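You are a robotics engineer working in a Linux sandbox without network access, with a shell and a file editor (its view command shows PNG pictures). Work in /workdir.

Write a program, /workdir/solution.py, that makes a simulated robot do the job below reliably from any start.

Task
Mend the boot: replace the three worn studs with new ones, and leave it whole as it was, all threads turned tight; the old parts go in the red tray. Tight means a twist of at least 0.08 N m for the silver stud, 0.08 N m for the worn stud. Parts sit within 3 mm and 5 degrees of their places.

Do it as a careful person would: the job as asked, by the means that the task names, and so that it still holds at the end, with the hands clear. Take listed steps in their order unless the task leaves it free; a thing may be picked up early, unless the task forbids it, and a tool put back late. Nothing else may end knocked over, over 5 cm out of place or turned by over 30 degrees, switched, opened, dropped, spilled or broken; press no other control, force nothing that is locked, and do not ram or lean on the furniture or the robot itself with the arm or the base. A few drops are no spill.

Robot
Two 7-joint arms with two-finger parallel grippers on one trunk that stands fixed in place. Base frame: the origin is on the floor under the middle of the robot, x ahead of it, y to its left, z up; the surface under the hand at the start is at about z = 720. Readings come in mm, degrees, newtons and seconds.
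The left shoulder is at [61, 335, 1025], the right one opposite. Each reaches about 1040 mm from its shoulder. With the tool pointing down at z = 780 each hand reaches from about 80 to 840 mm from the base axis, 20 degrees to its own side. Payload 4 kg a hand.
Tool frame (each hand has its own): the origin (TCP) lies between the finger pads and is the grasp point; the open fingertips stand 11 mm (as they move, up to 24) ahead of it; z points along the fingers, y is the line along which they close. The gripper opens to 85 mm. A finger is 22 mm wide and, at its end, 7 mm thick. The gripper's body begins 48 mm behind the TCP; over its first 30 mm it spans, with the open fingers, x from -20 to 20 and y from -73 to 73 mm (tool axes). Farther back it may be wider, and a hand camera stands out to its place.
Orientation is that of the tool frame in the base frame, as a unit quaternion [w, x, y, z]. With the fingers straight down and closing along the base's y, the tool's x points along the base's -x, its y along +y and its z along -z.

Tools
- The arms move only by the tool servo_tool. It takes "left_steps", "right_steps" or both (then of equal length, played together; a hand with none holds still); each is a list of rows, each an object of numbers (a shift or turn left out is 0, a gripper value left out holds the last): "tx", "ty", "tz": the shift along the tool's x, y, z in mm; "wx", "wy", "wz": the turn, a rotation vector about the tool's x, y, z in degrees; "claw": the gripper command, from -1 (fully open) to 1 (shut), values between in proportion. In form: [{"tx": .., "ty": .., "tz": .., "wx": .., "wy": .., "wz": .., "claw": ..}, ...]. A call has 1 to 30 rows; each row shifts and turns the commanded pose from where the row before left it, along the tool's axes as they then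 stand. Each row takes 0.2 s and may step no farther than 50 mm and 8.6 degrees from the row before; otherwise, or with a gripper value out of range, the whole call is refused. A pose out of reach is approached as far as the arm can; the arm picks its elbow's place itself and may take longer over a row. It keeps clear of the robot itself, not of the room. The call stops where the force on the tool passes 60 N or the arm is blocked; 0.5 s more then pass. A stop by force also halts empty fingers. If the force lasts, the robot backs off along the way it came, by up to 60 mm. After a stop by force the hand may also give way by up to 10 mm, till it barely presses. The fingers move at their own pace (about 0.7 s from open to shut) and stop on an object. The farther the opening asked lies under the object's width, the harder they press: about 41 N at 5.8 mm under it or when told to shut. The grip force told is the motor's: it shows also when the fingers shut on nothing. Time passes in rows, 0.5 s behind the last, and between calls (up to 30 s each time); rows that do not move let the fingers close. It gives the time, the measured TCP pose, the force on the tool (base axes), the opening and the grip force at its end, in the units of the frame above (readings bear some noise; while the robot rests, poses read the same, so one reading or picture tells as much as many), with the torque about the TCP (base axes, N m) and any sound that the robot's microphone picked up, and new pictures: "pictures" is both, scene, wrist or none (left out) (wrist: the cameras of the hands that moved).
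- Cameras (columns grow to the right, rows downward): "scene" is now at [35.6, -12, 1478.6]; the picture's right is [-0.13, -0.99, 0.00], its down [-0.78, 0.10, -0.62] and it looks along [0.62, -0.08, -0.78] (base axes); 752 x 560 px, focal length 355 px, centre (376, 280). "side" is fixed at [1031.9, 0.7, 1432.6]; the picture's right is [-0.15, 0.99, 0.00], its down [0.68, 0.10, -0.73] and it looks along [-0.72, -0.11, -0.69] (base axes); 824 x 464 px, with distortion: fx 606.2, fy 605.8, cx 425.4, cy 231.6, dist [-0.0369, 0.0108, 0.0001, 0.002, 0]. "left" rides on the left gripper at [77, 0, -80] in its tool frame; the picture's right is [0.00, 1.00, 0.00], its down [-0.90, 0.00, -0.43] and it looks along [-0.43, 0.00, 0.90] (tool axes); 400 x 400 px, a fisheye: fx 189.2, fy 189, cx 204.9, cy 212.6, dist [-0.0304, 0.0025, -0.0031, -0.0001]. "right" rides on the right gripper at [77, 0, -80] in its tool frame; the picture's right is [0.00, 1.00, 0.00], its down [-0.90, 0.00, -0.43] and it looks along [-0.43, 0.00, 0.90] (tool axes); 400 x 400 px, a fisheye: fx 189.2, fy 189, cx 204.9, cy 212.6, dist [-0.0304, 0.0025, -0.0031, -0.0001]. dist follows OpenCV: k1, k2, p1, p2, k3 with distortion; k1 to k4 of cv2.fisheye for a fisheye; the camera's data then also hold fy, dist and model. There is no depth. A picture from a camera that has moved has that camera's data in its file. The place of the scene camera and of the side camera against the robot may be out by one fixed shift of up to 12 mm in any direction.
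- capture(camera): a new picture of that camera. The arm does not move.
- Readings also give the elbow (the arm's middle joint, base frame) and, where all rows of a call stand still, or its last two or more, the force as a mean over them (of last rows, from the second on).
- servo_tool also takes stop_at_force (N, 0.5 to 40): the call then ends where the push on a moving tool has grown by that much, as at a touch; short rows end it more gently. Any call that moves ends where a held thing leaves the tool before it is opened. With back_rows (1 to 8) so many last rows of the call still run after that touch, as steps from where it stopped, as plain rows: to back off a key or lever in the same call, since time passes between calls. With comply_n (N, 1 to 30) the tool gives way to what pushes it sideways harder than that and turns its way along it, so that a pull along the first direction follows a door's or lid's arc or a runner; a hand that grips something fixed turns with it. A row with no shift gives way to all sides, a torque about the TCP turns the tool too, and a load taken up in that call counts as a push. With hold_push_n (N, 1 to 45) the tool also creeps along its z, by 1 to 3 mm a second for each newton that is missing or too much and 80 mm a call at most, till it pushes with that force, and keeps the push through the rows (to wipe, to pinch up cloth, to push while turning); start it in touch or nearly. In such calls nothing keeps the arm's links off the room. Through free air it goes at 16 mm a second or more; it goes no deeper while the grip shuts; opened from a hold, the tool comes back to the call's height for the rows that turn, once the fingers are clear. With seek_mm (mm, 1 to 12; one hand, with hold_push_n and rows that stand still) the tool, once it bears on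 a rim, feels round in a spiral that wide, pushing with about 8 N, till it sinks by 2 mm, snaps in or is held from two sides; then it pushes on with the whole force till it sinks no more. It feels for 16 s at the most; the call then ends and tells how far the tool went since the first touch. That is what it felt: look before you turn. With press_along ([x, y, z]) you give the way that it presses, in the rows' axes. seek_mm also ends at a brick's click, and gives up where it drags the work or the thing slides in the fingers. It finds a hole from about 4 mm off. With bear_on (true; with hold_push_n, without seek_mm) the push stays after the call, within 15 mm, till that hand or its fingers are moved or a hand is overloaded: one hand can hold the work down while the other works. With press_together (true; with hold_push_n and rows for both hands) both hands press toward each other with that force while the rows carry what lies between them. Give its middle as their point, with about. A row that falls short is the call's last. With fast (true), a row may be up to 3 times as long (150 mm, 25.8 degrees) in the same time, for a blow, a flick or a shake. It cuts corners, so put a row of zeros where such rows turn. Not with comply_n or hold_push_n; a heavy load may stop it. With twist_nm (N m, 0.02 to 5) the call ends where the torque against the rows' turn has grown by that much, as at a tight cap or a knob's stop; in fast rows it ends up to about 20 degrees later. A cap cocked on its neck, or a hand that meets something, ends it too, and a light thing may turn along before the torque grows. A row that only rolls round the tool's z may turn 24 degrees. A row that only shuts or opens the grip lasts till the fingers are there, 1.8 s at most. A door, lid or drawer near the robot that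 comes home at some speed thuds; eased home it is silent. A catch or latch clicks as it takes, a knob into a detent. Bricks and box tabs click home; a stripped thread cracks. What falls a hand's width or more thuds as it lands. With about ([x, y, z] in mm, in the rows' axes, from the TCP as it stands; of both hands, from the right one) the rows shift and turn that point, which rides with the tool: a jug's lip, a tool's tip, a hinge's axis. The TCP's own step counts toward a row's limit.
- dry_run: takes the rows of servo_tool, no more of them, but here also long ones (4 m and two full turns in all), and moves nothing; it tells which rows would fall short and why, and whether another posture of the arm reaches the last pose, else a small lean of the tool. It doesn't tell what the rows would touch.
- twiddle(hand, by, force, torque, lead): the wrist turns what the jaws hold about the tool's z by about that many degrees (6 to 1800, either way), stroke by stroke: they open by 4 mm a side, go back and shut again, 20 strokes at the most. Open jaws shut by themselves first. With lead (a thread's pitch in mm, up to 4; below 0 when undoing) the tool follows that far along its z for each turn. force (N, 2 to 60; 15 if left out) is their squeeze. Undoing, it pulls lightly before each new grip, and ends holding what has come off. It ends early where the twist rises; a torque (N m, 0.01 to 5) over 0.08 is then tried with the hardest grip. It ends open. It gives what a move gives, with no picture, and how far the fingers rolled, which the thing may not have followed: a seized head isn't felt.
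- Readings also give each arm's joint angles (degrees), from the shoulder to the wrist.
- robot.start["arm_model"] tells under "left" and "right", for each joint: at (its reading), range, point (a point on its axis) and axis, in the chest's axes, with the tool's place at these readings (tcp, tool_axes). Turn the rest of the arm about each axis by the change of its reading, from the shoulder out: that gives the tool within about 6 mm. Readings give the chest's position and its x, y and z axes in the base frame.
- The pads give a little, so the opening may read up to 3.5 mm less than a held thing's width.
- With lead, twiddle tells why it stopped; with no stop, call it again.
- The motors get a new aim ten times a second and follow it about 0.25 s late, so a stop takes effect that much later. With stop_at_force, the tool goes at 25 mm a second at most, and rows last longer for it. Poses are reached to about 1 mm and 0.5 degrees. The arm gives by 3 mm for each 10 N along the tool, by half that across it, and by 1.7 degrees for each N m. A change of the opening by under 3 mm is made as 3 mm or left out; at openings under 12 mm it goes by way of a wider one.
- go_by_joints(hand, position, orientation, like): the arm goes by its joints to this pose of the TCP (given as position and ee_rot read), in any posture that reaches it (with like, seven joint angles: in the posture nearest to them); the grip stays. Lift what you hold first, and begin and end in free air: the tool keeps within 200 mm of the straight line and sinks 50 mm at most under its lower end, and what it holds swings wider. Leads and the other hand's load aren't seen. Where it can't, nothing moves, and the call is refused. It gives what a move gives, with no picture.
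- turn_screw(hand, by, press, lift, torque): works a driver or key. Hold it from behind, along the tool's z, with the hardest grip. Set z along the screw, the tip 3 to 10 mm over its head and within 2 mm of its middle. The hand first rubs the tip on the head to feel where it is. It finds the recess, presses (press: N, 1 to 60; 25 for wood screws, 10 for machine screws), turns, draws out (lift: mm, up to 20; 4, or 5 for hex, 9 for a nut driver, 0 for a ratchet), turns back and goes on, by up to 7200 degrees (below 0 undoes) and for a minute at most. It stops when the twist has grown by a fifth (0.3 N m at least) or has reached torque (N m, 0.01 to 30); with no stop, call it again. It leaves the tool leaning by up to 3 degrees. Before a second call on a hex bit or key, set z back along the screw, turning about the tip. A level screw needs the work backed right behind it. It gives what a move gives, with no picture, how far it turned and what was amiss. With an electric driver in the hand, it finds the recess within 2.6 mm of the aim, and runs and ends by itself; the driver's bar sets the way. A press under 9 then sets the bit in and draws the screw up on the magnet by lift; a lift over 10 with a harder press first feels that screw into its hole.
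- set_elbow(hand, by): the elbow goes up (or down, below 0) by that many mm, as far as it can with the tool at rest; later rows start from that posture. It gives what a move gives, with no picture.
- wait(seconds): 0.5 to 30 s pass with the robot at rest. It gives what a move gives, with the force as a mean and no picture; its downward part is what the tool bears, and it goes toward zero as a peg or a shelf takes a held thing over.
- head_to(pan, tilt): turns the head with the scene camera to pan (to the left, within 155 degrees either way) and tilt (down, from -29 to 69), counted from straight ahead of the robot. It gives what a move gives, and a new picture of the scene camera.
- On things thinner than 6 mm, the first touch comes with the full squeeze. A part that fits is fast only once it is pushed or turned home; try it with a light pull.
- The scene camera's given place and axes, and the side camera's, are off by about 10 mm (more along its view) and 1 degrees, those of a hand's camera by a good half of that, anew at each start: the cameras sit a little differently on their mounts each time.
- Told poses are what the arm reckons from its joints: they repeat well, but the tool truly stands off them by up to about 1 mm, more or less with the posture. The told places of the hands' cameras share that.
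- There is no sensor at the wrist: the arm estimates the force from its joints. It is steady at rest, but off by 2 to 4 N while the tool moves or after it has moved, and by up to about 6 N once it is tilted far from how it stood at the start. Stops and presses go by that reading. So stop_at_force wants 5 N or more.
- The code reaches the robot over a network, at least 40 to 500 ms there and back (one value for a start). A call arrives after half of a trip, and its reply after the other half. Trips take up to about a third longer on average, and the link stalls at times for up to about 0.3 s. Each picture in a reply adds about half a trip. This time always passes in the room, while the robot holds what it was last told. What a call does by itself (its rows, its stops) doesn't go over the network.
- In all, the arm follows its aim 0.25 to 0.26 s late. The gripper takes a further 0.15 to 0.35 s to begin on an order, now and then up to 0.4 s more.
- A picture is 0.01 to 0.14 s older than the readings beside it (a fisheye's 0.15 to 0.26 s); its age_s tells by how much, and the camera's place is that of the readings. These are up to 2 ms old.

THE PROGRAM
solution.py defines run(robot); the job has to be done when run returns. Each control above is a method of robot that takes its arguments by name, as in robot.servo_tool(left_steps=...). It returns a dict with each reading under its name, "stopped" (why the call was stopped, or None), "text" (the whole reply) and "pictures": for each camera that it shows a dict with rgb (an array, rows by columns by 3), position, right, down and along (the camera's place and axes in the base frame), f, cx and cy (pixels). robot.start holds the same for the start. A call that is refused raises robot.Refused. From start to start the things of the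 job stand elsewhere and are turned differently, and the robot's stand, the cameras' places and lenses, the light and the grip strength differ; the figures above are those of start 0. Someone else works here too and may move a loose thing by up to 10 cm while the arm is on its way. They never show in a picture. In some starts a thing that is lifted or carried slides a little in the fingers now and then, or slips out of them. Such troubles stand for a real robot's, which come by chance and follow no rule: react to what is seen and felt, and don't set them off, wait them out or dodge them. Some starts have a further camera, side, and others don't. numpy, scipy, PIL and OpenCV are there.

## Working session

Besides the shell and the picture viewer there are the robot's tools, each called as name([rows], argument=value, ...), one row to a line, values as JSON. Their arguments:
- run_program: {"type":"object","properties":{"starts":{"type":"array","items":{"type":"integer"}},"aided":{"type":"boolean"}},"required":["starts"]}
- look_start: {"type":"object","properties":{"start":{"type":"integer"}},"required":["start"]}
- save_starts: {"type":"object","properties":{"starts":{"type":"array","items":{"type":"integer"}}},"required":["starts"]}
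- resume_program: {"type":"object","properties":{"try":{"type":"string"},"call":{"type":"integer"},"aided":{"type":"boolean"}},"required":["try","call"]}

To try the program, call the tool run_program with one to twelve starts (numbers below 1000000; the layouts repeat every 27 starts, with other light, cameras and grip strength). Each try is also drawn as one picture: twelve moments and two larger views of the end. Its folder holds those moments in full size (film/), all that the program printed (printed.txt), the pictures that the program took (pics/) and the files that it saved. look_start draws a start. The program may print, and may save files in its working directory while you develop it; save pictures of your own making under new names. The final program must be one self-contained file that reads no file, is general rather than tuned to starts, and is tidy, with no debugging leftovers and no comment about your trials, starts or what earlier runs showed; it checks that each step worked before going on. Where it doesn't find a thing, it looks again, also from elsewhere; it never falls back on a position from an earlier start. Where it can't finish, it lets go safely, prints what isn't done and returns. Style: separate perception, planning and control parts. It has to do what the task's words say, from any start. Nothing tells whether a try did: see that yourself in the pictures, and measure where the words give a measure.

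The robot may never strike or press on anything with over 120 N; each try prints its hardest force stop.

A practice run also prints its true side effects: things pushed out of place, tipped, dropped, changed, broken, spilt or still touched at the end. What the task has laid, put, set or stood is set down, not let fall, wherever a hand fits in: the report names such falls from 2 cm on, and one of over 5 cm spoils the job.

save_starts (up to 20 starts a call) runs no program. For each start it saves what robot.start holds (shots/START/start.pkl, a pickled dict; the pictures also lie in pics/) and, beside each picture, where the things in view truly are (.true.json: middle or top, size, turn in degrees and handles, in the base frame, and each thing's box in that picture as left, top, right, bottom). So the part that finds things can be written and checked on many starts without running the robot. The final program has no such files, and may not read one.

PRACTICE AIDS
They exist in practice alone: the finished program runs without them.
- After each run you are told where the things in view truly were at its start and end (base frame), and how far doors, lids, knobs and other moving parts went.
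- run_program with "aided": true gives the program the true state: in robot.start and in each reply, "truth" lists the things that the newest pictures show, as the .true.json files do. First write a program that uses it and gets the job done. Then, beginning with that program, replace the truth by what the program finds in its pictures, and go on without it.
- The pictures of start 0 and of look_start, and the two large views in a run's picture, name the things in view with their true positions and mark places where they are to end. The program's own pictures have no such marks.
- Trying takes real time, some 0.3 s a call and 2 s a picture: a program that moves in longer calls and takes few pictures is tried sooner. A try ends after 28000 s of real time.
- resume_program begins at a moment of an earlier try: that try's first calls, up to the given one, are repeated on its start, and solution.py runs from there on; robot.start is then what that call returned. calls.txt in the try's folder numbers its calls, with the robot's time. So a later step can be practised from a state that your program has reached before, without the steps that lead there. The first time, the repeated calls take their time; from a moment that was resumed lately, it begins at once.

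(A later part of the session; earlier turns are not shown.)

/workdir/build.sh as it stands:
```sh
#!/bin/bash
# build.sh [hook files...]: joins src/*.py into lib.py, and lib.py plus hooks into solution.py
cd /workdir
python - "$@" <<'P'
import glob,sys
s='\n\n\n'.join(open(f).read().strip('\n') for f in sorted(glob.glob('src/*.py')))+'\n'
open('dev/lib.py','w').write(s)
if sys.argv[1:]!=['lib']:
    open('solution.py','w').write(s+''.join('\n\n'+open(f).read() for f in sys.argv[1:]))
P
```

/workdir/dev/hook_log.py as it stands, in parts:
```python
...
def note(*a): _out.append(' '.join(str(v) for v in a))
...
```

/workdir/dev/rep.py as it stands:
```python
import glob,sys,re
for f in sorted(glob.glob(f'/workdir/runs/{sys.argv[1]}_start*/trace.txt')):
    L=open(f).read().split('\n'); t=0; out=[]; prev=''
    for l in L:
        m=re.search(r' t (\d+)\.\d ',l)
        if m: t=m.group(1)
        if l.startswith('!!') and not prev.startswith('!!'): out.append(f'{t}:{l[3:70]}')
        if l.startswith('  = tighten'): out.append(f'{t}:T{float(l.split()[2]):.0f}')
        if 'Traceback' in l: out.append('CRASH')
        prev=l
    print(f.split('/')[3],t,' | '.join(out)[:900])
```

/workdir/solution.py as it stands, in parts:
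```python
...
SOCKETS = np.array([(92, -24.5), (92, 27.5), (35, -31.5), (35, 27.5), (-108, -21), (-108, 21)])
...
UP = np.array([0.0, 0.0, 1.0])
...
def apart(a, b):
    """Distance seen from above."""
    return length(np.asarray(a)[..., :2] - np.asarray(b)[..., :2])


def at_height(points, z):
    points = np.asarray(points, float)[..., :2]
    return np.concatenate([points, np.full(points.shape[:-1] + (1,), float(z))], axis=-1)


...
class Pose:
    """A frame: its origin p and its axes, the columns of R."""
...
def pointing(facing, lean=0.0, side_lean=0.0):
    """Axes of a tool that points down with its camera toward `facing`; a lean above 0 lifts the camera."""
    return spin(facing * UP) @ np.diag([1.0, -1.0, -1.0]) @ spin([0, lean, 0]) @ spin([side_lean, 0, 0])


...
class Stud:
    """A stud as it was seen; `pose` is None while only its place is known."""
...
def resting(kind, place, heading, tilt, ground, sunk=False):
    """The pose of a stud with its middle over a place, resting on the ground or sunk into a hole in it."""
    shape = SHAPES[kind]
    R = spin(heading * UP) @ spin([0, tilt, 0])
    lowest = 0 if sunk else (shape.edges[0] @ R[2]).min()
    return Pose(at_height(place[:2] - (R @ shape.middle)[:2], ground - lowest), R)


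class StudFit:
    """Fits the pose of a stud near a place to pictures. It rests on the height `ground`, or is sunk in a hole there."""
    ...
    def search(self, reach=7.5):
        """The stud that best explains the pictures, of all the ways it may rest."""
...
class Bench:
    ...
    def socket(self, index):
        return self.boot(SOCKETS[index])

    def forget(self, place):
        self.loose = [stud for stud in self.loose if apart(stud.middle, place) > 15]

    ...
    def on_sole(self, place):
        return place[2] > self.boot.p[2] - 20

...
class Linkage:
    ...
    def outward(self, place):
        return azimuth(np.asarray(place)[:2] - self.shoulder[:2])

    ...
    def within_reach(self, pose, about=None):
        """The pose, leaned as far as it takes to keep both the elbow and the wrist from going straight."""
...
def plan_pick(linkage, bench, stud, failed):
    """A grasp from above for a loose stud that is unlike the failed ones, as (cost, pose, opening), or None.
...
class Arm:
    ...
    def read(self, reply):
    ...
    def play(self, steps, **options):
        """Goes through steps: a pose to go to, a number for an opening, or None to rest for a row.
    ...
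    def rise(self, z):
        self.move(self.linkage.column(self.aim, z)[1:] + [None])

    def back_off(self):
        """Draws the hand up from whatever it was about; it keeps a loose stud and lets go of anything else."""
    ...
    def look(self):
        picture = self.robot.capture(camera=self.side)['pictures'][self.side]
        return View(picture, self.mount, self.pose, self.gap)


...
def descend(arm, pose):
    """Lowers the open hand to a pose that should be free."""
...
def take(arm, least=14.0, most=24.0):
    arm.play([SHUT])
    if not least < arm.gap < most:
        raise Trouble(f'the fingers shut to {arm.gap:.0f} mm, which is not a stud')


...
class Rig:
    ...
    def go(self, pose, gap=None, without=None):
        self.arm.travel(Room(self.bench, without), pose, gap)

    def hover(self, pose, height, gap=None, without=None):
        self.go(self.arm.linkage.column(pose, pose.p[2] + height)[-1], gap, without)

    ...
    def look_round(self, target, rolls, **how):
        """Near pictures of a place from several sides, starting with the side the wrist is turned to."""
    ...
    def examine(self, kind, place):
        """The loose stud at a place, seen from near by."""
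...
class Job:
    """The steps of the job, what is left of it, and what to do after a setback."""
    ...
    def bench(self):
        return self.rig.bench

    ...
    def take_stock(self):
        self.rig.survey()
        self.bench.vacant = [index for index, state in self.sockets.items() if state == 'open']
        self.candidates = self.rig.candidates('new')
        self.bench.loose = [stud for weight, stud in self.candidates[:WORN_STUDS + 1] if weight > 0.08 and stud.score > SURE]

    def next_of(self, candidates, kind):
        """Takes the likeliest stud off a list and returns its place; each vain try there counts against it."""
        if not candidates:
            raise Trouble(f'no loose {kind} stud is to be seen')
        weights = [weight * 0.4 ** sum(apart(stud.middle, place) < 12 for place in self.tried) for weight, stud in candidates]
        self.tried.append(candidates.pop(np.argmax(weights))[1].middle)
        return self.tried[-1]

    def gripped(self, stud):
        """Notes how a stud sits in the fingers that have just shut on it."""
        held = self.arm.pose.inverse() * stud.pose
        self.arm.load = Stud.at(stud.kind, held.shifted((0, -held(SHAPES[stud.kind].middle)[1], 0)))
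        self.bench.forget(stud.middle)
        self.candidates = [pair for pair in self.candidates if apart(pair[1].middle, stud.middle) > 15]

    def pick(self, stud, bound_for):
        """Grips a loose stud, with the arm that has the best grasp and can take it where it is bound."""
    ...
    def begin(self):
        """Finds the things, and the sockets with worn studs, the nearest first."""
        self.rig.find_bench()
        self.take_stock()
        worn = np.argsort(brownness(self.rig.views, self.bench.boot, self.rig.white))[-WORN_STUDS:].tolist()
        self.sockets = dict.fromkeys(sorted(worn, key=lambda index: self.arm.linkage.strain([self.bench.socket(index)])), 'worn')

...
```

```bash
cd /workdir; python dev/rep.py 023; for s in 112 114 117; do echo == $s; grep -E "find_studs|!!|##|= examine|fit_loose|follow|plan_pick|>> (advance|pick|raise|clear)" runs/023_start$s/trace.txt | grep -vE "!! (advance|stand_new|put_in|remove|pick the stud|raise_stud the stud is)" | cut -c1-330; done
```

```text
023_start112 654 99:examine the new stud is not where it was seen | 353:look_in_tray the stud slipped out of the fingers | 467:pick the fingers shut to 11 mm, which is not a stud
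023_start113 468 320:look_in_tray the stud slipped out of the fingers
023_start114 1075 158:raise_stud the stud slipped out of the fingers | 473:bring_new the stud slipped out of the fingers | 531:advance a stud has left its socket | 593:still_there the stud is no longer where it was | 1029:T1360
023_start115 711 323:bring_new the stud slipped out of the fingers | 379:advance a stud has left its socket | 669:T1359
023_start116 638 382:bring_new the stud slipped out of the fingers | 591:T1315
023_start117 818 406:bring_new the stud slipped out of the fingers | 464:advance a stud has left its socket | 767:T1328
023_start118 686 283:look_in_tray the stud slipped out of the fingers | 421:bring_new the stud slipped out of the fingers | 640:T1271
023_start119 503 329:look_in_tray the stud slipped out of the fingers
023_start120 430 279:look_in_tray the stud slipped out of the fingers
023_start121 559 338:bring_new the stud slipped out of the fingers | 513:T1385
023_start122 699 331:bring_new the stud slipped out of the fingers | 385:advance a stud has left its socket | 658:T1356
023_start123 696 318:bring_new the stud slipped out of the fingers | 369:advance a stud has left its socket | 654:T1356
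== 112
  = find_studs ['0.33 new [ 520.6 -207.6  738.6] h85 t41 s1.31', '0.32 new [ 624.4 -137.3  737.7] h-33 t91 s1.12', '0.24 new [767.5  76.6 739.1] h-71 t37 s1.07', '0.01 [565.  50. 742.]', '0.01 [538.   8. 738.]']
>> advance 0
  = fit_loose_stud new [ 528.1 -215.7  738.2] h-108 t112 s0.03
!! examine the new stud is not where it was seen
  = find_studs ['0.33 new [ 587.2 -195.6  737.8] h-33 t88 s1.04', '0.25 new [ 625.6 -137.1  737.8] h-39 t86 s1.05', '0.25 new [768.   73.8 740.2] h46 t180 s1.12', '0.02 [ 473. -115.  750.]', '0.01 [ 473. -166.  750.]']
>> advance 0
  = fit_loose_stud new [ 586.3 -195.7  737.8] h-32 t89 s1.24
  = examine new [ 586.3 -195.7  737.8] h-32 t89 s1.24
>> pick
  = plan_pick (np.float64(6.7), '[ 585.  -194.9  754.7] f-32 lean0', 34)
  = plan_pick (np.float64(6.9), '[ 583.7 -194.1  755.5] f-32 lean5', 34)
  = follow new [ 586.2 -195.7  737.7] h-34 t89 s1.38
  = fit_loose_stud new [515.8 -90.7 749.7] h-69 t92 s1.18
  = examine new [515.8 -90.7 749.7] h-69 t92 s1.18
>> raise_stud
  = follow new [515.3 -90.9 749.7] h-71 t92 s1.11
  = fit_loose_stud new [ 490.  -115.8  747.2] h-9 t0 s1.28
  = examine new [ 490.  -115.8  747.2] h-9 t0 s1.28
## dropped {'kind': 'worn', 'share': 0.4, 'done': True} [561. -34. 913.]
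!! look_in_tray the stud slipped out of the fingers
  = find_studs ['0.36 new [ 490.3 -115.7  752.2] h46 t0 s0.96', '0.25 new [ 625.4 -137.6  737.9] h-34 t87 s1.05', '0.24 new [767.8  76.3 738.8] h-75 t38 s1.08', '0.03 [638. -55. 861.]', '0.01 [ 472. -166.  750.]']
>> clear_stray
  = find_studs ['0.35 worn [603.8  41.9 737.3] h61 t37 s1.68', '0.03 [566.  23. 738.]', '0.03 [ 484. -118.  750.]', '0.03 [440.  65. 729.]', '0.02 [713. 332. 729.]']
  = fit_loose_stud worn [604.   41.9 737.7] h-3 t91 s1.62
  = examine worn [604.   41.9 737.7] h-3 t91 s1.62
>> pick
  = plan_pick (np.float64(11.1), '[597.4  42.2 757. ] f177 lean20', 34)
  = plan_pick None
  = follow worn [604.6  42.6 737.7] h-6 t91 s2.16
!! pick the fingers shut to 11 mm, which is not a stud
!! clear_stray the fingers shut to 11 mm, which is not a stud
  = find_studs ['0.36 new [ 490.5 -115.8  752.2] h50 t0 s0.96', '0.25 new [ 625.7 -137.7  740.2] h11 t180 s1.05', '0.24 new [768.1  76.2 738.8] h-73 t39 s1.06', '0.03 [640. -56. 861.]', '0.01 [475. -67. 750.]']
>> clear_stray
  = find_studs ['0.34 worn [606.8  47.2 737.3] h-97 t36 s1.49', '0.03 [563.  20. 738.]', '0.03 [443.  59. 729.]', '0.03 [ 484. -118.  750.]', '0.02 [713. 331. 729.]']
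  = fit_loose_stud worn [606.6  46.8 737.3] h-3 t90 s1.74
  = examine worn [606.6  46.8 737.3] h-3 t90 s1.74
>> pick
  = plan_pick (np.float64(13.8), '[600.   63.1 756.9] f-3 lean30', 60)
  = plan_pick None
  = follow worn [606.   47.4 737.7] h-5 t90 s1.92
  = find_studs ['0.34 new [ 490.1 -115.4  752.2] h51 t0 s0.90', '0.25 new [ 625.1 -137.2  737.7] h-35 t89 s1.05', '0.24 new [767.4  76.  738.9] h-71 t38 s1.03', '0.11 [545.  32. 742.]', '0.03 [638. -55. 861.]']
== 114
  = find_studs ['0.36 new [ 672.  -518.   740.7] h67 t33 s1.11', '0.26 new [ 511.4 -394.3  740.5] h109 t34 s1.08', '0.19 new [ 448.2 -365.5  732.3] h8 t180 s1.02', '0.01 [ 699. -703.  730.]', '0.01 [ 702. -556.  743.]']
>> advance 3
  = fit_loose_stud new [ 672.6 -514.3  738.9] h-72 t92 s1.43
  = examine new [ 672.6 -514.3  738.9] h-72 t92 s1.43
>> pick
  = plan_pick (np.float64(8.1), '[ 678.6 -517.6  757.3] f-27 lean10', 36)
  = follow new [ 672.7 -514.6  738.9] h-69 t92 s1.34
  = fit_loose_stud new [ 738.2 -311.1  750.7] h114 t94 s1.21
  = examine new [ 738.2 -311.1  750.7] h114 t94 s1.21
>> raise_stud
  = follow new [ 736.5 -310.8  750.9] h112 t94 s1.18
!! raise_stud the stud slipped out of the fingers
  = find_studs ['0.41 new [ 749.5 -493.8  738.7] h125 t90 s1.04', '0.25 new [ 511.1 -394.3  740.6] h105 t36 s1.08', '0.20 new [ 448.2 -365.3  732.3] h14 t180 s1.06', '0.01 [ 716. -704.  730.]', '0.01 [ 686. -703.  730.]']
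>> advance 3
  = fit_loose_stud new [ 749.3 -493.7  738.7] h123 t89 s1.27
  = examine new [ 749.3 -493.7  738.7] h123 t89 s1.27
>> pick
  = plan_pick (np.float64(6.6), '[ 750.1 -494.9  755.8] f-57 lean0', 34)
  = follow new [ 749.7 -493.8  738.8] h122 t89 s1.08
  = fit_loose_stud new [ 741.9 -306.9  751.2] h120 t89 s1.10
  = examine new [ 741.9 -306.9  751.2] h120 t89 s1.10
>> raise_stud
  = follow new [ 740.1 -306.9  750.9] h120 t89 s1.21
  = fit_loose_stud new [ 762.3 -335.8  748.3] h28 t0 s1.28
  = examine new [ 762.3 -335.8  748.3] h28 t0 s1.28
>> advance 3
  = fit_loose_stud new [ 762.5 -335.8  748.3] h29 t0 s1.39
  = examine new [ 762.5 -335.8  748.3] h29 t0 s1.39
## dropped {'kind': 'new', 'share': 0.9, 'done': True} [ 594. -389.  919.]
!! bring_new the stud slipped out of the fingers
  = find_studs ['0.25 new [ 510.7 -391.   738. ] h-67 t91 s0.99', '0.22 new [ 445.5 -367.2  730.9] h-3 t36 s0.97', '0.02 [ 738. -574.  743.]', '0.01 [ 774. -556.  743.]', '0.01 [ 702. -556.  743.]']
>> advance 3
  = find_studs ['0.33 new [ 592.6 -386.4  862.5] h26 t116 s1.21', '0.25 new [ 510.1 -390.7  741.3] h19 t180 s1.09', '0.19 new [ 448.3 -365.1  732.3] h6 t180 s1.01', '0.04 [ 738. -575.  743.]', '0.02 [ 558. -403.  862.]']
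>> advance 0
  = fit_loose_stud new [ 603.4 -388.4  862. ] h122 t115 s1.66
  = examine new [ 603.4 -388.4  862. ] h122 t115 s1.66
>> pick
  = plan_pick (np.float64(7.5), '[ 606.3 -391.6  878.8] f-43 lean0', 35)
  = follow new [ 607.1 -389.9  862.4] h140 t115 s1.32
!! still_there the stud is no longer where it was
  = find_studs ['0.30 new [ 592.  -385.6  862.5] h14 t117 s1.43', '0.27 new [ 511.5 -394.1  740.7] h109 t34 s1.12', '0.20 new [ 448.2 -365.5  732.3] h5 t180 s1.03', '0.03 [ 738. -575.  743.]', '0.03 [ 558. -400.  862.]']
>> advance 0
  = fit_loose_stud new [ 510.4 -389.7  739.1] h-67 t94 s1.26
  = examine new [ 510.4 -389.7  739.1] h-67 t94 s1.26
>> pick
  = plan_pick (np.float64(13.1), '[ 503.9 -401.3  757.2] f-157 lean40', 46)
  = follow new [ 508.  -391.4  738.9] h-62 t94 s1.11
  = fit_loose_stud new [ 737.5 -313.7  750.3] h100 t90 s1.19
  = examine new [ 737.5 -313.7  750.3] h100 t90 s1.19
>> raise_stud
  = follow new [ 736.5 -313.8  750.8] h100 t90 s1.22
  = fit_loose_stud new [ 712.7 -285.2  748.3] h39 t0 s1.31
  = examine new [ 712.7 -285.2  748.3] h39 t0 s1.31
>> advance 0
  = fit_loose_stud new [ 713.2 -285.2  748.3] h39 t0 s1.39
  = examine new [ 713.2 -285.2  748.3] h39 t0 s1.39
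  = find_studs ['0.18 new [ 448.  -365.8  732.3] h6 t180 s1.00', '0.09 [ 721. -623.  743.]', '0.03 [ 739. -575.  743.]', '0.02 [ 559. -400.  862.]', '0.01 [ 604. -578.  862.]']
== 117
  = find_studs ['0.43 new [ 674.4 -351.   737.6] h48 t88 s1.51', '0.35 new [ 709.8 -496.7  740. ] h16 t180 s1.16', '0.21 new [ 475.9 -571.8  739. ] h142 t38 s1.02', '0.01 [ 712. -704.  728.]', '0.01 [ 697. -335.  749.]']
>> advance 3
  = fit_loose_stud new [ 674.4 -351.1  737.5] h49 t91 s1.63
  = examine new [ 674.4 -351.1  737.5] h49 t91 s1.63
>> pick
  = plan_pick (np.float64(9.3), '[ 679.1 -350.3  756. ] f19 lean10', 35)
  = follow new [ 674.3 -351.2  737.5] h50 t91 s1.60
  = fit_loose_stud new [ 734.3 -310.5  749.8] h114 t109 s1.18
  = examine new [ 734.3 -310.5  749.8] h114 t109 s1.18
>> pick
  = plan_pick (np.float64(6.7), '[ 734.9 -311.8  766.5] f-66 lean0', 34)
  = follow new [ 734.3 -310.6  750. ] h113 t109 s1.01
  = fit_loose_stud new [ 733.9 -311.7  749.5] h112 t92 s1.18
  = examine new [ 733.9 -311.7  749.5] h112 t92 s1.18
>> raise_stud
  = follow new [ 733.4 -312.1  749.6] h110 t92 s1.22
  = fit_loose_stud new [ 710.1 -285.9  747. ] h-7 t0 s1.27
  = examine new [ 710.1 -285.9  747. ] h-7 t0 s1.27
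>> advance 3
  = fit_loose_stud new [ 709.9 -286.2  747. ] h-7 t0 s1.36
  = examine new [ 709.9 -286.2  747. ] h-7 t0 s1.36
## dropped {'kind': 'new', 'share': 0.8, 'done': True} [ 588. -379.  918.]
!! bring_new the stud slipped out of the fingers
  = find_studs ['0.41 new [ 606.5 -379.2  860.3] h-2 t112 s1.36', '0.38 new [ 710.2 -497.2  740. ] h22 t180 s1.19', '0.21 new [ 476.1 -572.4  738.9] h136 t38 s0.99', '0.04 [ 736. -575.  741.]', '0.02 [ 712. -704.  728.]']
>> advance 3
  = find_studs ['0.35 new [ 710.2 -496.7  740. ] h23 t180 s1.13', '0.21 new [ 476.2 -572.6  739.3] h149 t38 s1.00', '0.07 new [ 606.4 -379.7  860.6] h-1 t111 s0.97', '0.04 [ 556. -401.  860.]', '0.02 [ 736. -575.  741.]']
>> advance 3
  = fit_loose_stud new [ 711.7 -496.9  737.5] h-132 t88 s1.35
  = examine new [ 711.7 -496.9  737.5] h-132 t88 s1.35
>> pick
  = plan_pick (np.float64(6.7), '[ 712.7 -495.8  754.5] f48 lean0', 34)
  = follow new [ 711.7 -496.9  737.6] h-132 t88 s1.37
  = fit_loose_stud new [ 735.7 -313.   749. ] h121 t93 s1.34
  = examine new [ 735.7 -313.   749. ] h121 t93 s1.34
>> raise_stud
  = follow new [ 735.5 -312.8  749.6] h121 t93 s1.22
  = fit_loose_stud new [ 760.  -286.1  747. ] h30 t0 s1.34
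  = examine new [ 760.  -286.1  747. ] h30 t0 s1.34
  = fit_loose_stud new [ 759.9 -286.1  747. ] h31 t0 s1.38
  = examine new [ 759.9 -286.1  747. ] h31 t0 s1.38
  = find_studs ['0.22 new [ 476.  -573.1  738.8] h137 t38 s1.01', '0.08 new [ 606.1 -379.7  860.4] h0 t113 s0.87', '0.02 [ 710. -705.  728.]', '0.02 [ 694. -339.  749.]', '0.02 [ 694. -288.  749.]']
```

```bash
cd /workdir; cat dev/hook_data2.py; cat dev/mk_ds.py; cat dev/t_near.py; sed -n 1,180p src/34_plans.py
```

```text
# ---- dev only: drops studs along the carry paths and records how they look
import random
def _truth(name, near):
    seen = {}
    for e in SPY.log[-9:]:
        for t in e['truth'] or []:
            if t['name'] == name: seen[tuple(np.round(np.array(t['centre']) / 6))] = t
    known = [t for t in seen.values() if all(length(np.array(t['centre']) - k) > 6 for k in near)]
    return known[0] if known else None
def _all(name): return [np.array(t['centre'], float) for e in SPY.log[-9:] for t in e['truth'] or [] if t['name'] == name]
def _drop(job, start, goal, rnd):
    arm, rig = job.arm, job.rig
    rig.go(start)
    legs = arm.linkage.route(Room(job.bench), arm.aim, goal, arm.gap)
    rows = [r for leg in legs for p in (*leg, None) for r in (arm.rows_to(p) if p else [{}])][:28]
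    n = rnd.randrange(0, len(rows)); rows[n]['claw'] = 0.3; rows = rows[:n + 4]
    arm.read(SPY.servo_tool(**{arm.side + '_steps': rows + [{}]})); arm.closed = False; arm.load = None; arm.aim = arm.pose
    note('## dropped', n, arm.pose.p.round())
def _cycle(job, kind, n, rnd, others):
    name = {'worn': 'worn stud', 'new': 'silver stud'}[kind]; rig = job.rig; bench = job.bench
    for k in range(n):
        arm = job.arm; index = rnd.choice(list(job.sockets)); tn = plan_turning(arm.linkage, bench, bench.socket(index))
        top = arm.linkage.column(tn.grip(tn.high), bench.socket(index)[2] + (40 if kind == 'worn' else 66))[-1]
        if kind == 'worn':
            _drop(job, top, poses_round(arm.linkage, Room(bench), bench.tray.p + 22 * UP, 17, (0,), nearest=85, aheads=(85, 110))[0], rnd)
        else:
            low = bench.block((rnd.choice((-50, 0, 50)), rnd.choice((-25, 25)), 30))
            _drop(job, arm.linkage.within_reach(Pose(low, pointing(arm.linkage.outward(low) + 90))), top, rnd)
        rig.park(arm); rig.attempt = rnd.choice((0, 0, 0, 2)); job.take_stock(); rig.attempt = 0
        t = _truth(name, others); note('## lost', kind, t)
        if not t: return False
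        P = np.array(t['centre'], float)
        views = rig.look_round(P + at_height(np.array([rnd.gauss(0, 3), rnd.gauss(0, 3)]), 0), (-100, 0, 100))
        for e in SPY.log[-len(views):]: e['tag'] = 'near ' + kind; e['it'] = t
        stud = Stud.at(kind, resting(kind, P, rnd.uniform(0, 360) if kind == 'worn' else rig.examine('new', P).heading, t['tilt'], bench.height_at(P))) if kind == 'worn' or P[2] < 735 or True else None
        for tries in range(3):
            plan = plan_pick(arm.linkage, bench, stud, job.failed_grasps)
            if not plan: return False
            job.failed_grasps.append(plan[1])
            try:
                rig.hover(plan[1], 30, plan[2], stud.middle)
                SPY.tag = 'hover ' + kind; arm.look(); SPY.log[-1]['it'] = t; SPY.tag = ''
                descend(arm, plan[1]); take(arm, least=11); break
            except Trouble as e: note('## pick failed', e); arm.back_off()
        else: return False
        job.failed_grasps = []; job.gripped(stud); arm.rise(arm.pose.p[2] + 30)
    return True
def _work(job):
    rnd = random.Random(str(SPY.start['right_position'])); rig = job.rig
    job.begin(); first = job.arm; left = 6
    silver = _all('silver stud') + [np.array(t['centre'], float) for e in SPY.log for t in e['truth'] or [] if t['name'] == 'silver stud']
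    for index in list(job.sockets)[:2]:
        try:
            stud = rig.inspect_socket(index); tn = plan_turning(job.arm.linkage, job.bench, job.bench.socket(index))
            others = [np.array(t['centre'], float) for e in SPY.log for t in e['truth'] or [] if t['name'] == 'worn stud']
            others = [o for o in others if apart(o, tn.foot) > 6]
            unscrew(job.arm, tn, job.reach_stud(tn, stud, 1)); job.arm.load = tn.stud_at_mouth('worn'); job.sockets[index] = 'open'
            if _cycle(job, 'worn', left, rnd, others): job.put_in_tray(); break
            left = 3
        except Exception as e: note('## worn ended', repr(e)); job.arm.back_off(); left = 3
    for _ in range(2):
        try:
            if job.arm.load: job.lay_on_block()
            rig.park(job.arm); job.take_stock()
            stud = rig.examine('new', job.candidates[0].middle); others = [o for o in _all('silver stud') + [np.array(t['centre'], float) for e in SPY.log[-14:] for t in e['truth'] or [] if t['name'] == 'silver stud'] if apart(o, stud.middle) > 6]
            job.pick(stud, job.bench.block.p)
            if _cycle(job, 'new', 4, rnd, others): break
        except Exception as e: note('## new ended', repr(e)); job.arm.back_off()
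Job.work = _work
"""Collects surveys (first, later) and near views with truth into one pickle per run."""
from d20 import *
import glob,pickle,os
def light(e):
    v=e['view']; v.derived={}; v.rgb=v.rgb.astype('u1'); return v
for d in sorted(glob.glob('/workdir/runs/02[01]_start*')):
    L,b,w=run20(d); GG=groups(L,'survey'); R=GG[0]; n=len(R)
    S=[]
    for G in GG:
        G=G[:n]
        if G[0]['cam']!=R[0]['cam'] or max(length(r['view'].camera.p-e['view'].camera.p) for r,e in zip(R,G))>100: continue
        V=[e['view'] for e in G]
        sc,boot=search_boot(V[0],b.boot.p[2]); bb=Bench(b.table,boot,b.block); bb.block=fit_block(V,b.block,np.r_[V[0].told.step_to(V[0].camera)])[0]; bb.tray=find_tray(V,bb) or b.tray
        allst={}
        for e in G:
            for t in e['truth'] or []:
                if t['name'] in('silver stud','worn stud'): allst[t['name'],tuple(np.round(np.array(t['centre'])/8))]=t
        S.append(dict(views=V,bench=bb,truth=list(allst.values()),i=L.index(G[0]) if 0 else [id(x) for x in L].index(id(G[0]))))
    N=[]
    for kind in ('worn','new'):
        for G in groups(L,'near '+kind):
            i=[id(x) for x in L].index(id(G[0])); t=G[0]['it']
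            ts=[u for e in G for u in e['truth'] or [] if u['name']==t['name'] and length(np.array(u['centre'])-t['centre'])<4]
            if ts: N.append(dict(kind=kind,views=[e['view'] for e in G],truth=ts[0],survey=max(k for k,s in enumerate(S) if s['i']<i),hover=next((e['view'] for e in L[i:i+12] if e['tag']=='hover '+kind),None)))
    for e in L: light(e)
    pickle.dump(dict(S=S,N=N,white=w[R[0]['cam']]),open('/workdir/dev/ds/'+os.path.basename(d)+'.pkl','wb'))
    print(d[-12:],len(S),len(N))
from ds import *
import sys
ims=[];lab=[];rs=np.random.RandomState(0)
for name,D in sets('021*'):
    for n in D['N']:
        if n['kind']!=sys.argv[1]: continue
        b=D['S'][n['survey']]['bench']; c=C(n['truth'])
        if c[2]>868 or not (b.height_at(c)+5<c[2]<b.height_at(c)+16): print(name,'skip',c); continue
        place=c+at_height(rs.normal(0,3.5,2),0)
        s=fit_loose_stud(n['views'],n['kind'],place,b)
        print(name[9:],where(b,c),n['truth']['tilt'],'fit tilt %.0f err %.1f score %.2f'%(s.tilt,apart(s.middle,c),s.score),kind_by_colour(n['views'],s,D['white']),len(n['views']),flush=True)
        for v in n['views'][:2]:
            ims.append(crop(v,c,20,3,s.pose(SHAPES[s.kind].outline(s.pose.local(v.camera.p))[0]))); lab.append(name[9:]+' '+str(n['truth']['tilt']))
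sheet(ims,12,labels=lab)
# ======================================================================================================
# Planning: views, grasps and turns
# ======================================================================================================

def pose_to_view(linkage, spot, inward=False):
    """The tool pose that has its camera at `spot` and looking down, on the hand's far side or else the near one."""
    roll, lean = (135, 10) if inward else (0, 25)
    return linkage.within_reach(tool_with(spot, CAMERA, pointing(linkage.outward(spot) + roll, lean)), spot)


def pose_over_boot(linkage, bench):
    return pose_to_view(linkage, at_height(bench.boot.p - 60 * level(linkage.outward(bench.boot.p)), bench.table + 360))


def survey_poses(linkage, bench, shift):
    """Poses from which the hand's camera sees both sides of the boot, the board and the table before it."""
    board = bench.block([(-320, 275), (-120, 275), (80, 250), (90, 0), (-120, 0), (-320, 0)])
    spots = [(spot - 35 * level(linkage.outward(spot)), False) for spot in board]
    spots += [(bench.boot.p - 300 * level(azimuth(bench.boot.p) + side), True) for side in (-25, 25)]
    poses = [pose_to_view(linkage, at_height(spot + shift, bench.table + 310), inward) for spot, inward in spots]
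    return [pose for pose in poses if 330 < linkage.stretch(pose) <= REACH and abs(linkage.roll(pose)) < linkage.ROLL_LIMIT]


def poses_round(linkage, room, target, gap, rolls, nearest=60, aheads=(25, 60, 0)):
    """Tool poses that show the target from near by, one for each roll of the wrist that leaves room."""
    chosen = []
    for roll in rolls:
        for depth, extra, ahead in itertools.product(range(nearest, 260, 25), (0, -20, 20, -40, 40), aheads):
            R = pointing(linkage.outward(target) + roll + extra)
            pose = linkage.within_reach(tool_with(target, (ahead, 0, depth), R), target)
            if (linkage.reaches(pose) and room.in_sight(pose(CAMERA), target)
                    and linkage.clearance(room, linkage.column(pose, room.top + 50), gap) > 15):
                chosen.append(pose)
                break
    return chosen


def cheapest(linkage, room, options, ground, enough=8.0):
    """Of options (cost, pose, opening, ...) the one that is cheap, in reach and has room from above, or None."""
    best, least = None, np.inf
    for cost, pose, opening, *more in sorted(options, key=lambda option: option[0]):
        if cost >= least:
            break
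        total = cost if linkage.reaches(pose) else np.inf
        for height in (pose.p[2], room.top + 50):
            if total < least:
                spare = min(linkage.clearance(room, linkage.column(pose, height), opening, ground + 1), enough)
                total = cost + 4 * (1 - spare / enough) ** 2 if spare >= 1 else np.inf
        if total < least:
            best, least = (total, pose, opening, *more), total
    return best


def lowest_tip(pose, gap):
    return pose(np.vstack(gripper_parts(gap)[:2]))[:, 2].min()


def plan_touch(linkage, bench, things, roll):
    """The pose with the fingertips on the block, away from the things on it: (pose, opening)."""
    spot = max(bench.block([(0, 0), (-30, 0), (30, 0)]), key=lambda at: min([40] + [apart(at, thing) for thing in things]))
    options = []
    for turn in range(-120, 121, 30):
        pose = Pose(spot + FINGERTIP * UP, pointing(linkage.outward(spot) + turn))
        options.append((abs(turn - roll) / 400, linkage.within_reach(pose, spot), 14))
    best = cheapest(linkage, Room(bench), options, spot[2], 30)
    if best is None:
        raise Trouble('there is no room on the block')
    return best[1:]


def level_lean(axis):
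    """The tool's lean at which an axis that is fixed in it lies level."""
    return wrap(azimuth((axis[0], axis[2])), 180)


def pinches(stud, facings):
    """For each facing of the hand: (facing, the middle between the fingers' touches on the stud, its width)."""
    skin = stud.pose(SHAPES[stud.kind].edges[0])
    for facing in facings:
        along = skin @ level(facing + 90)
        touches = [skin[np.abs(along - end) < 0.5].mean(0) for end in (along.min(), along.max())]
        yield facing, np.mean(touches, axis=0), np.ptp(along)


def pinch_cost(stud, R, width):
    """How poor a grip is with these tool axes: wide, or holding a new stud so that it cannot be laid flat."""
    cost = width / 3
    if stud.kind == 'new' and abs(stud.tilt - 90) > 10:
        cost += max(abs(level_lean(stud.pose.z @ R)) - 30, 0) / 8 if abs(stud.pose.z @ R[:, 1]) < 0.3 else 8
    return cost


def plan_pick(linkage, bench, stud, failed):
    """A grasp from above for a loose stud that is unlike the failed ones, as (cost, pose, opening), or None.

    Where room is short, the stud lies off the middle of the pads, or nearer to one finger, which sweeps it in.
    """
    room, ground = Room(bench, stud.middle), bench.height_at(stud.middle)
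    facings = np.r_[stud.heading + np.arange(0, 360, 15), bench.block.yaw + np.arange(0, 360, 90)]
    spreads = [(14, 0), (9, 0), (5, 0), (8, 8), (8, -8), (8, 16), (8, -16)]
    options = []
    for (facing, target, width), lean, side_lean in itertools.product(
            pinches(stud, facings), (0, *np.outer((5, 10, 20, 30, 40), (-1, 1)).flat), (0, -7, 7)):
        R = pointing(facing, lean, side_lean)
        if linkage.stretch(tool_with(target, (0, 0, FINGERTIP), R)) > REACH + 15:
            continue
        cost = pinch_cost(stud, R, width) + abs(lean) / 15 + abs(side_lean) / 5
        cost += abs(wrap(facing - linkage.outward(target))) / 400
        cost += sum(3 for pose in failed if apart(pose.p, target) < 30 and angle_between(pose.R[:, 0], R[:, 0]) < 25)
        for (spare, aside), along in itertools.product(spreads, (0, -3, 3, -5.5, 5.5, -8, 8)):
            opening = width + spare + 2 * abs(aside)
            dip = PAD_HALF * abs(R[2, 0]) + (opening / 2 + 7.5) * abs(R[2, 1]) + along * R[2, 0] + aside * R[2, 1]
            sink = min((target[2] - dip - ground - 1.5) / -R[2, 2], 10)
            if sink >= 3:
                options.append((cost + (14 - spare) / 8 + abs(aside) / 8 + (along / 5) ** 2,
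                                tool_with(target, (along, aside, FINGERTIP - sink), R), opening))
    return cheapest(linkage, room, options, ground)


RAISE_LEAN, RAISE_OPENING = 62.0, 32.0


def raising_grasp(stud_pose, ground):
    """The leaning grasp on a stud that lies flat: the fingertips take the hexagon and leave the pin free."""
    facing = azimuth(stud_pose.z) + 180
    reach = 2 * PAD_HALF * math.cos(math.radians(RAISE_LEAN)) - 1.4
    low_corner = at_height(stud_pose.p - reach * level(facing), ground + 0.8)
    return tool_with(low_corner, (-PAD_HALF, 0, FINGERTIP), pointing(facing, RAISE_LEAN))


def raising_cost(linkage, room, stud_pose, ground):
    """How awkward the leaning grasp is for the arm; infinite where it cannot be made."""
    pose = raising_grasp(stud_pose, ground)
    twist, bend, _ = linkage.wrist_angles(pose)
    if not linkage.reaches(pose):
        return np.inf
    spare = linkage.clearance(room, [pose, pose.shifted(30 * UP)], RAISE_OPENING, ground + 1)
    if spare < 10:
        return np.inf
    return (max(linkage.stretch(pose) - 660, 0) / 40 + max(abs(twist) - 95, 0) / 20 + max(abs(bend - 75) - 20, 0) / 15
            + max(60 - spare, 0) / 25)


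def can_raise(linkage, bench, stud):
    return (bench.on_block(stud.middle) and abs(stud.tilt - 90) < 10
            and raising_cost(linkage, Room(bench, stud.middle), stud.pose, bench.block.p[2]) < 4)


def plan_laying(linkage, raiser, bench, held):
    """The pose that lays a held new stud on the block, turned so that the arm `raiser` can raise it."""
    room, axis, ground, kind = Room(bench), held.z, bench.block.p[2], 'new'
    lean = np.clip(level_lean(axis), -30, 45) if abs(axis[1]) < 0.7 else 0
    options = []
    for spot, heading in itertools.product((-25, 25), range(0, 360, 10)):
        place = bench.block((spot, 0))
        awkward = [raising_cost(raiser, room, resting(kind, place, heading + slack, 90, ground), ground) for slack in (-12, 12)]
        R = pointing(heading - azimuth(pointing(0, lean) @ axis), lean)
        pose = linkage.within_reach(tool_with(place + 12 * UP, held(SHAPES[kind].middle), R), place + 12 * UP)
        lowest = min(lowest_tip(pose, RAISE_OPENING), (pose * held)(SHAPES[kind].edges[0])[:, 2].min())
        cost = min(max(awkward), 20) + (spot > 0) + abs(linkage.roll(pose)) / 400 + angle_between(pose.z, R[:, 2]) / 4
        options.append((cost, pose.shifted((ground - lowest) * UP), RAISE_OPENING))
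    best = cheapest(linkage, room, options, ground, 20)
    if best is None:
        raise Trouble('there is no room on the block')
    return best[1]


def plan_standing(linkage, bench, held, facing):
    """The pose that has a held stud upright with its pin's end at the mouth of a hole: (pose, hole)."""
    lean = azimuth((-held.z[2], held.z[0]))
    options = []
    for hole, turn in itertools.product(bench.block(HOLES), (0, -30, 30, -60, 60)):
        pose = tool_with(hole, held((0, 0, -PIN_LENGTH)), pointing(facing + turn, lean))
        cost = abs(turn) / 60 + apart(hole, bench.block((-25, 0))) / 40 + apart(hole, linkage.shoulder) / 100
        options.append((cost, pose, RAISE_OPENING, hole))
    best = cheapest(linkage, Room(bench), options, bench.block.p[2], 20)
    if best is None:
        raise Trouble("there is no room at the block's holes")
    return best[1], best[3]
```

```bash
cd /workdir; cat src/40_arm.py src/44_skills.py
```

```text
# ======================================================================================================
# Control: moving one arm
# ======================================================================================================

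SHUT = 0


class Arm:
    """One arm: its latest readings, the pose it was last told, and its basic moves."""

    def __init__(self, robot, side):
        self.robot, self.side = robot, side
        self.mirror = np.array([1, 1, 1, 1, 1, 1, 1] if side == 'right' else [-1, 1, -1, 1, -1, 1, -1])
        start = robot.start
        shoulder = np.array(start['arm_model'][side]['point'][1]) @ np.array(start['chest axes'])
        self.linkage = Linkage(shoulder + start['chest position'])
        self.parked = self.closed = False
        self.mount = self.white = None      # the camera's error on its mount, and how it shows white
        self.load = None            # the loose stud in the fingers, in tool axes
        self.read(start)
        self.aim = self.pose

    def read(self, reply):
        w, x, y, z = reply[self.side + '_ee_rot']
        self.pose = Pose(reply[self.side + '_position'], Rotation.from_quat([x, y, z, w]).as_matrix())
        self.gap = reply[self.side + '_finger_gap']
        self.force = np.array(reply[self.side + '_ft_force'])
        self.joints = reply[self.side + '_joint angles'] * self.mirror
        if not self.holding:
            self.load = None

    @property
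    def holding(self):
        return self.closed and self.gap > 9

    def rows_to(self, pose):
        """The rows that take the commanded pose to this one."""
        shift, turn = self.aim.step_to(pose)
        rolling = length(turn[:2]) < 0.02 and length(shift[:2]) < 0.02
        if rolling:
            shift[:2] = turn[:2] = 0
        count = max(1, math.ceil(length(shift) / 48), math.ceil(length(turn) / (12.05 if rolling else 8.5)))
        rows = []
        for i in range(count):
            step = shift @ spin(turn * i / count) / count
            rows.append(dict(zip(('tx', 'ty', 'tz', 'wx', 'wy', 'wz'), map(float, [*step, *turn / count]))))
        self.aim = self.aim * Pose(shift, spin(turn))
        return rows

    def play(self, steps, **options):
        """Goes through steps: a pose to go to, a number for an opening, or None to rest for a row.

        Returns why the arm was stopped, or None.
        """
        rows = []
        for step in steps:
            if isinstance(step, Pose):
                rows += self.rows_to(step)
            elif step is None:
                rows.append({})
            else:
                rows.append({'claw': float(1 - 2 * step / FULLY_OPEN)})
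                self.closed = step == SHUT
        self.parked = False
        for first in range(0, len(rows), 30):
            reply = self.robot.servo_tool(**{self.side + '_steps': rows[first:first + 30]}, **options)
            self.read(reply)
            if reply['stopped']:
                self.aim = self.pose
                return reply['stopped']
        return None

    def move(self, steps, **options):
        """Plays steps that end in free air, where the measured pose corrects the commanded one."""
        stopped = self.play(steps, **options)
        shift, turn = self.pose.step_to(self.aim)
        self.aim = self.pose * Pose(shift * min(0.6, 0.7 / (length(shift) + 1e-9)),
                                    spin(turn * min(0.6, 0.3 / (length(turn) + 1e-9))))
        return stopped

    def settle(self, pose, within=0.5):
        for _ in range(3):
            shift, turn = self.pose.step_to(pose)
            if length(shift) < within and length(turn) < 0.6:
                break
            self.move([pose, None])

    def travel(self, room, goal, gap=None):
        """Goes to a pose in free air, round the obstacles; with `gap`, the fingers first take that opening."""
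        legs = self.linkage.route(room, self.aim, goal, gap or self.gap)
        steps = [step for leg in legs for step in (*leg, None)]
        if gap is not None and abs(gap - self.gap) > 2:
            steps.insert(len(legs[0]) if len(legs) > 1 and gap > self.gap else 0, gap)
        carrying = self.load is not None
        stopped = self.move(steps + [None])
        if carrying and not self.holding:
            raise Trouble('the stud slipped out of the fingers')
        shift, turn = self.pose.step_to(goal)
        if length(shift) > 8 or length(turn) > 4:
            raise Trouble(f'the {self.side} hand did not get where it was sent ({stopped})')

    def swing_to(self, goal):
        """Goes by the joints to a pose well above everything, and takes the elbow-up posture there."""
        x, y, z, w = map(float, Rotation.from_matrix(goal.R).as_quat())
        like = self.linkage.joints(goal) * self.mirror
        try:
            self.read(self.robot.go_by_joints(hand=self.side, position=goal.p.tolist(), orientation=[w, x, y, z], like=like.tolist()))
        except self.robot.Refused:
            self.move(self.linkage.glide(self.aim, goal) + [None])
        self.aim = self.pose

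    def rise(self, z):
        self.move(self.linkage.column(self.aim, z)[1:] + [None])

    def back_off(self):
        """Draws the hand up from whatever it was about; it keeps a loose stud and lets go of anything else."""
        self.aim = self.pose
        for _ in range(2):
            if self.closed and self.load is None:
                self.play([self.gap + 8] if self.gap < FULLY_OPEN - 8 else [FULLY_OPEN])
            if not self.play(self.linkage.column(self.aim, self.aim.p[2] + 30)[1:] + [None], stop_at_force=15):
                break
            self.load = None

    def line(self, goal, step):
        """Poses along the straight line from the commanded pose, at most `step` apart."""
        count = max(1, math.ceil(length(goal.p - self.aim.p) / step))
        return [Pose(self.aim.p + (goal.p - self.aim.p) * (i + 1) / count, goal.R) for i in range(count)]

    def feel(self, goal, force=6.0, step=1.0):
        """Goes slowly toward a pose and tells whether it touched something on the way."""
        return self.play(self.line(goal, step), stop_at_force=force) is not None

    def look(self):
        picture = self.robot.capture(camera=self.side)['pictures'][self.side]
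        return View(picture, self.mount, self.pose, self.gap)
# ======================================================================================================
# Control: what the fingers do
# ======================================================================================================

SLIDE = 11.0        # how far a stud may have slid down in the fingers
PULL = 5.0          # how far the arm is told to rise to draw on a stud; it gives, so this makes about 10 N


def descend(arm, pose):
    """Lowers the open hand to a pose that should be free."""
    arm.play(arm.line(pose.shifted(4 * UP), 4), stop_at_force=14)
    if arm.pose.p[2] > pose.p[2] + 7:
        raise Trouble('the fingers met something on the way down')
    arm.move([pose.shifted(3 * UP), None])
    arm.settle(pose.shifted(3 * UP))
    arm.move([pose, None])


def take(arm, least=14.0, most=24.0):
    arm.play([SHUT])
    if not least < arm.gap < most:
        raise Trouble(f'the fingers shut to {arm.gap:.0f} mm, which is not a stud')


def touch_down(arm, pose, early=SLIDE, late=14.0):
    """Lowers the hand till it touches, which should be at about this pose; returns how much higher it was."""
    start = pose.shifted(early * UP)
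    if arm.aim.p[2] > start.p[2] + 3 and arm.play(arm.line(start, 4), stop_at_force=12):
        raise Trouble('the hand touched something too early')
    if not arm.feel(pose.shifted(-late * UP)):
        raise Trouble('the hand found nothing to touch')
    return arm.pose.p[2] - pose.p[2]


def skim_down(arm, pose):
    """Brings the fingertips just over the top that they should nearly touch at this pose; returns how much higher."""
    arm.settle(pose.shifted(22 * UP))
    rise = touch_down(arm, pose, early=4) + 0.8
    if abs(rise) > 3:
        raise Trouble('the fingers met something on the way down')
    arm.move([pose.shifted(rise * UP), None])
    arm.settle(pose.shifted(rise * UP))
    return rise


def let_go(arm, opening):
    arm.move([opening, *arm.linkage.column(arm.aim, arm.aim.p[2] + 35)[1:], None])


def check_held(arm):
    if not arm.holding:
        raise Trouble('the stud slipped out of the fingers')


def stand_in_hole(arm, pose):
    """Feels the pin of a held stud into the hole at whose mouth it is at `pose`, and lets the stud go."""
    ahead = level(swing_and_facing(pose.R)[1])
    aside = np.cross(UP, ahead)

    def probe(offset, above):
        goal = pose.shifted(offset[0] * ahead + offset[1] * aside)
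        arm.move([arm.aim.shifted(max(goal.p[2] + above - arm.aim.p[2], 0) * UP), goal.shifted(above * UP), None])
        arm.settle(goal.shifted(above * UP))
        check_held(arm)
        return touch_down(arm, goal, early=above)

    flat = probe((7, 0), 8)
    for offset in ((0, 0), *ring(1.6, 6)[[0, 3, 1, 4, 2, 5]], *ring(3.0, 10)[[0, 5, 1, 6, 9, 4]]):
        if probe(offset, flat + 4) < flat - 1.0:
            let_go(arm, RAISE_OPENING)
            return
    raise Trouble('the pin did not find the hole')


def regrip(arm, turning, facing, start):
    """Opens at one facing and swings back to another."""
    arm.move([arm.pose, turning.OPENING, turning.grip(facing), *turning.arc(facing, start), None])


def comes_free(arm, turning, facing):
    """Draws on the stud that the fingers hold at the sole; if it comes along, lifts it clear of its socket."""
    grip = turning.grip(facing)
    arm.play([grip.shifted(PULL * UP), None, None])
    if arm.pose.p[2] - grip.p[2] > 0.6 * PULL and not arm.feel(grip.shifted((PULL + 10) * UP), force=9, step=2):
        arm.play([None])
        check_held(arm)
        if arm.pose.p[2] - grip.p[2] > PULL + 6 and arm.force[2] > -6:
            return True
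    check_held(arm)
    arm.play([grip])
    return False


def unscrew(arm, turning, facing):
    """Undoes the stud that the open fingers stand round, and ends holding it just above its socket."""
    turned = 0
    while turned < 2 * THREAD_TURN:
        arm.play([SHUT, turning.grip(facing, 2 + PULL), *turning.arc(facing, turning.high, 2 + PULL)])
        turned += turning.high - facing
        if comes_free(arm, turning, turning.high):
            return
        facing = turning.first(turning.high, 1)
        regrip(arm, turning, turning.high, facing)
    raise Trouble('the worn stud does not come off')


def start_thread(arm, turning, grip_height):
    """Sets the held stud on the socket and turns it till it holds against a pull. Returns the last facing."""
    for slid in (0, 0, 2.5, -2.5):
        way = replace(turning, offset=turning.offset + slid)
        contact = way.grip(way.high, grip_height + PIN_LENGTH)
        arm.settle(contact.shifted(SLIDE * UP))
        check_held(arm)
        height = grip_height + PIN_LENGTH + touch_down(arm, contact)
        arm.play([way.grip(way.high, height - 3), *way.arc(way.high, way.low, height - 4)])
        pressed = arm.pose.p[2]
        arm.play([way.grip(way.low, height + PULL), None, None])
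        check_held(arm)
        if arm.pose.p[2] - pressed < 2.7:
            return way.low
        arm.move([way.grip(way.low, height + 8), *way.arc(way.low, way.high, height + 8)])
    raise Trouble('the thread does not catch')


def seated(arm, turning, facing):
    """Turns on in small steps. A tight stud stays behind and wedges the shut fingers apart.

    Returns whether it did so, and the facing reached.
    """
    start = min(turning.high, (turning.low + turning.high) / 2 + 45)
    start -= (start - facing) % 60 if turning.high - turning.low > 120 else 0
    regrip(arm, turning, facing, start)
    take(arm)
    gaps = [arm.gap]
    for facing in np.arange(start - 5, max(start - 90, turning.low - 15), -5):
        arm.play([turning.grip(facing), None])
        gaps.append(arm.gap)
        if arm.gap > min(gaps) + 0.9:
            return True, facing
        if len(gaps) > 6 and np.ptp(gaps[-6:]) < 0.3:
            break
    return False, facing


def tighten(arm, turning, facing):
    """Turns the started stud in, stroke by stroke, till it is tight. Returns how far it turned."""
    turned = 0
    while turned < 2 * THREAD_TURN:
        start = turning.first(facing, -1)
        regrip(arm, turning, facing, start)
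        take(arm)
        flats, facing = min(arm.gap, FLATS + 0.3), start
        for end in (turning.low + 16, turning.low):
            stopped = arm.play(turning.arc(facing, end) + [None], twist_nm=0.3)
            check_held(arm)
            facing = end if not stopped else end + (swing_and_facing(arm.pose.R)[1] - end + 5) % 360 - 5
            if stopped or arm.gap > flats + 0.6:
                turned += start - facing
                tight, facing = seated(arm, turning, facing)
                if tight:
                    arm.move([turning.OPENING])
                    return turned
                break
        else:
            turned += start - facing
    raise Trouble('the new stud does not get tight')
```

```bash
cd /workdir; cat > dev/hook_data3.py <<'E'
# ---- dev only: drops new studs on the sole and records how they look
import random
def _silver(n=9): return [t for e in SPY.log[-n:] for t in e['truth'] or [] if t['name'] == 'silver stud']
def _work(job):
    rnd = random.Random(str(SPY.start['right_position'])); rig = job.rig
    job.begin(); bench = job.bench; done = 0; old = []
    for attempt in range(9):
        try:
            if not job.arm.load:
                cands = [p for p in job.candidates if not bench.on_sole(p[1].middle) and p[0] > 0.1]
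                place = job.next_of(cands, 'new'); job.candidates = cands
                job.pick(rig.examine('new', place), bench.socket(3))
            arm = job.arm
            while True:
                at = bench.boot((rnd.uniform(-125, 120), rnd.uniform(-22, 22)))
                if apart(bench.boot(SOCKETS), at).min() > 24 and all(apart(o, at) > 35 for o in old): break
            pose = arm.linkage.within_reach(Pose(at + rnd.uniform(46, 58) * UP, pointing(arm.linkage.outward(at) + rnd.uniform(-100, 100), rnd.choice((0, 0, 15, 30)))))
            rig.go(pose); arm.play([40, None]); arm.rise(arm.pose.p[2] + 40)
            job.take_stock()
            T = [t for t in _silver() if 855 < t['centre'][2] < 870 and apart(bench.boot(SOCKETS), np.array(t['centre'])).min() > 8 and all(apart(o, np.array(t['centre'])) > 5 for o in old)]
            note('## landed', T[:1])
            if not T: continue
            t = T[0]; P = np.array(t['centre'], float)
            views = rig.look_round(P + at_height(np.array([rnd.gauss(0, 3), rnd.gauss(0, 3)]), 0), (-100, 0, 100))
            for e in SPY.log[-len(views):]: e['tag'] = 'near new'; e['it'] = t
            done += 1
            if done >= 5: break
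            old.append(P); bench.forget(P)
            fit = StudFit(views, 'new', P, bench).search(0.1)
            stud = Stud.at('new', resting('new', P, fit.heading, t['tilt'], bench.boot.p[2]))
            plan = plan_pick(arm.linkage, bench, stud, [])
            if not plan: continue
            rig.hover(plan[1], 30, plan[2], stud.middle)
            SPY.tag = 'hover new'; arm.look(); SPY.log[-1]['it'] = t; SPY.tag = ''
            descend(arm, plan[1]); take(arm, least=11); job.gripped(stud); arm.rise(arm.pose.p[2] + 30); old.pop()
        except Exception as e:
            note('## ended', repr(e)); job.arm.back_off()
            if 'no loose' in repr(e): break
Job.work = _work
Job.end = lambda job: None
E
./build.sh dev/hook_log.py dev/hook_trace.py dev/hook_data3.py; python -c "import ast;ast.parse(open('solution.py').read())"
```

```text
(no output)
```

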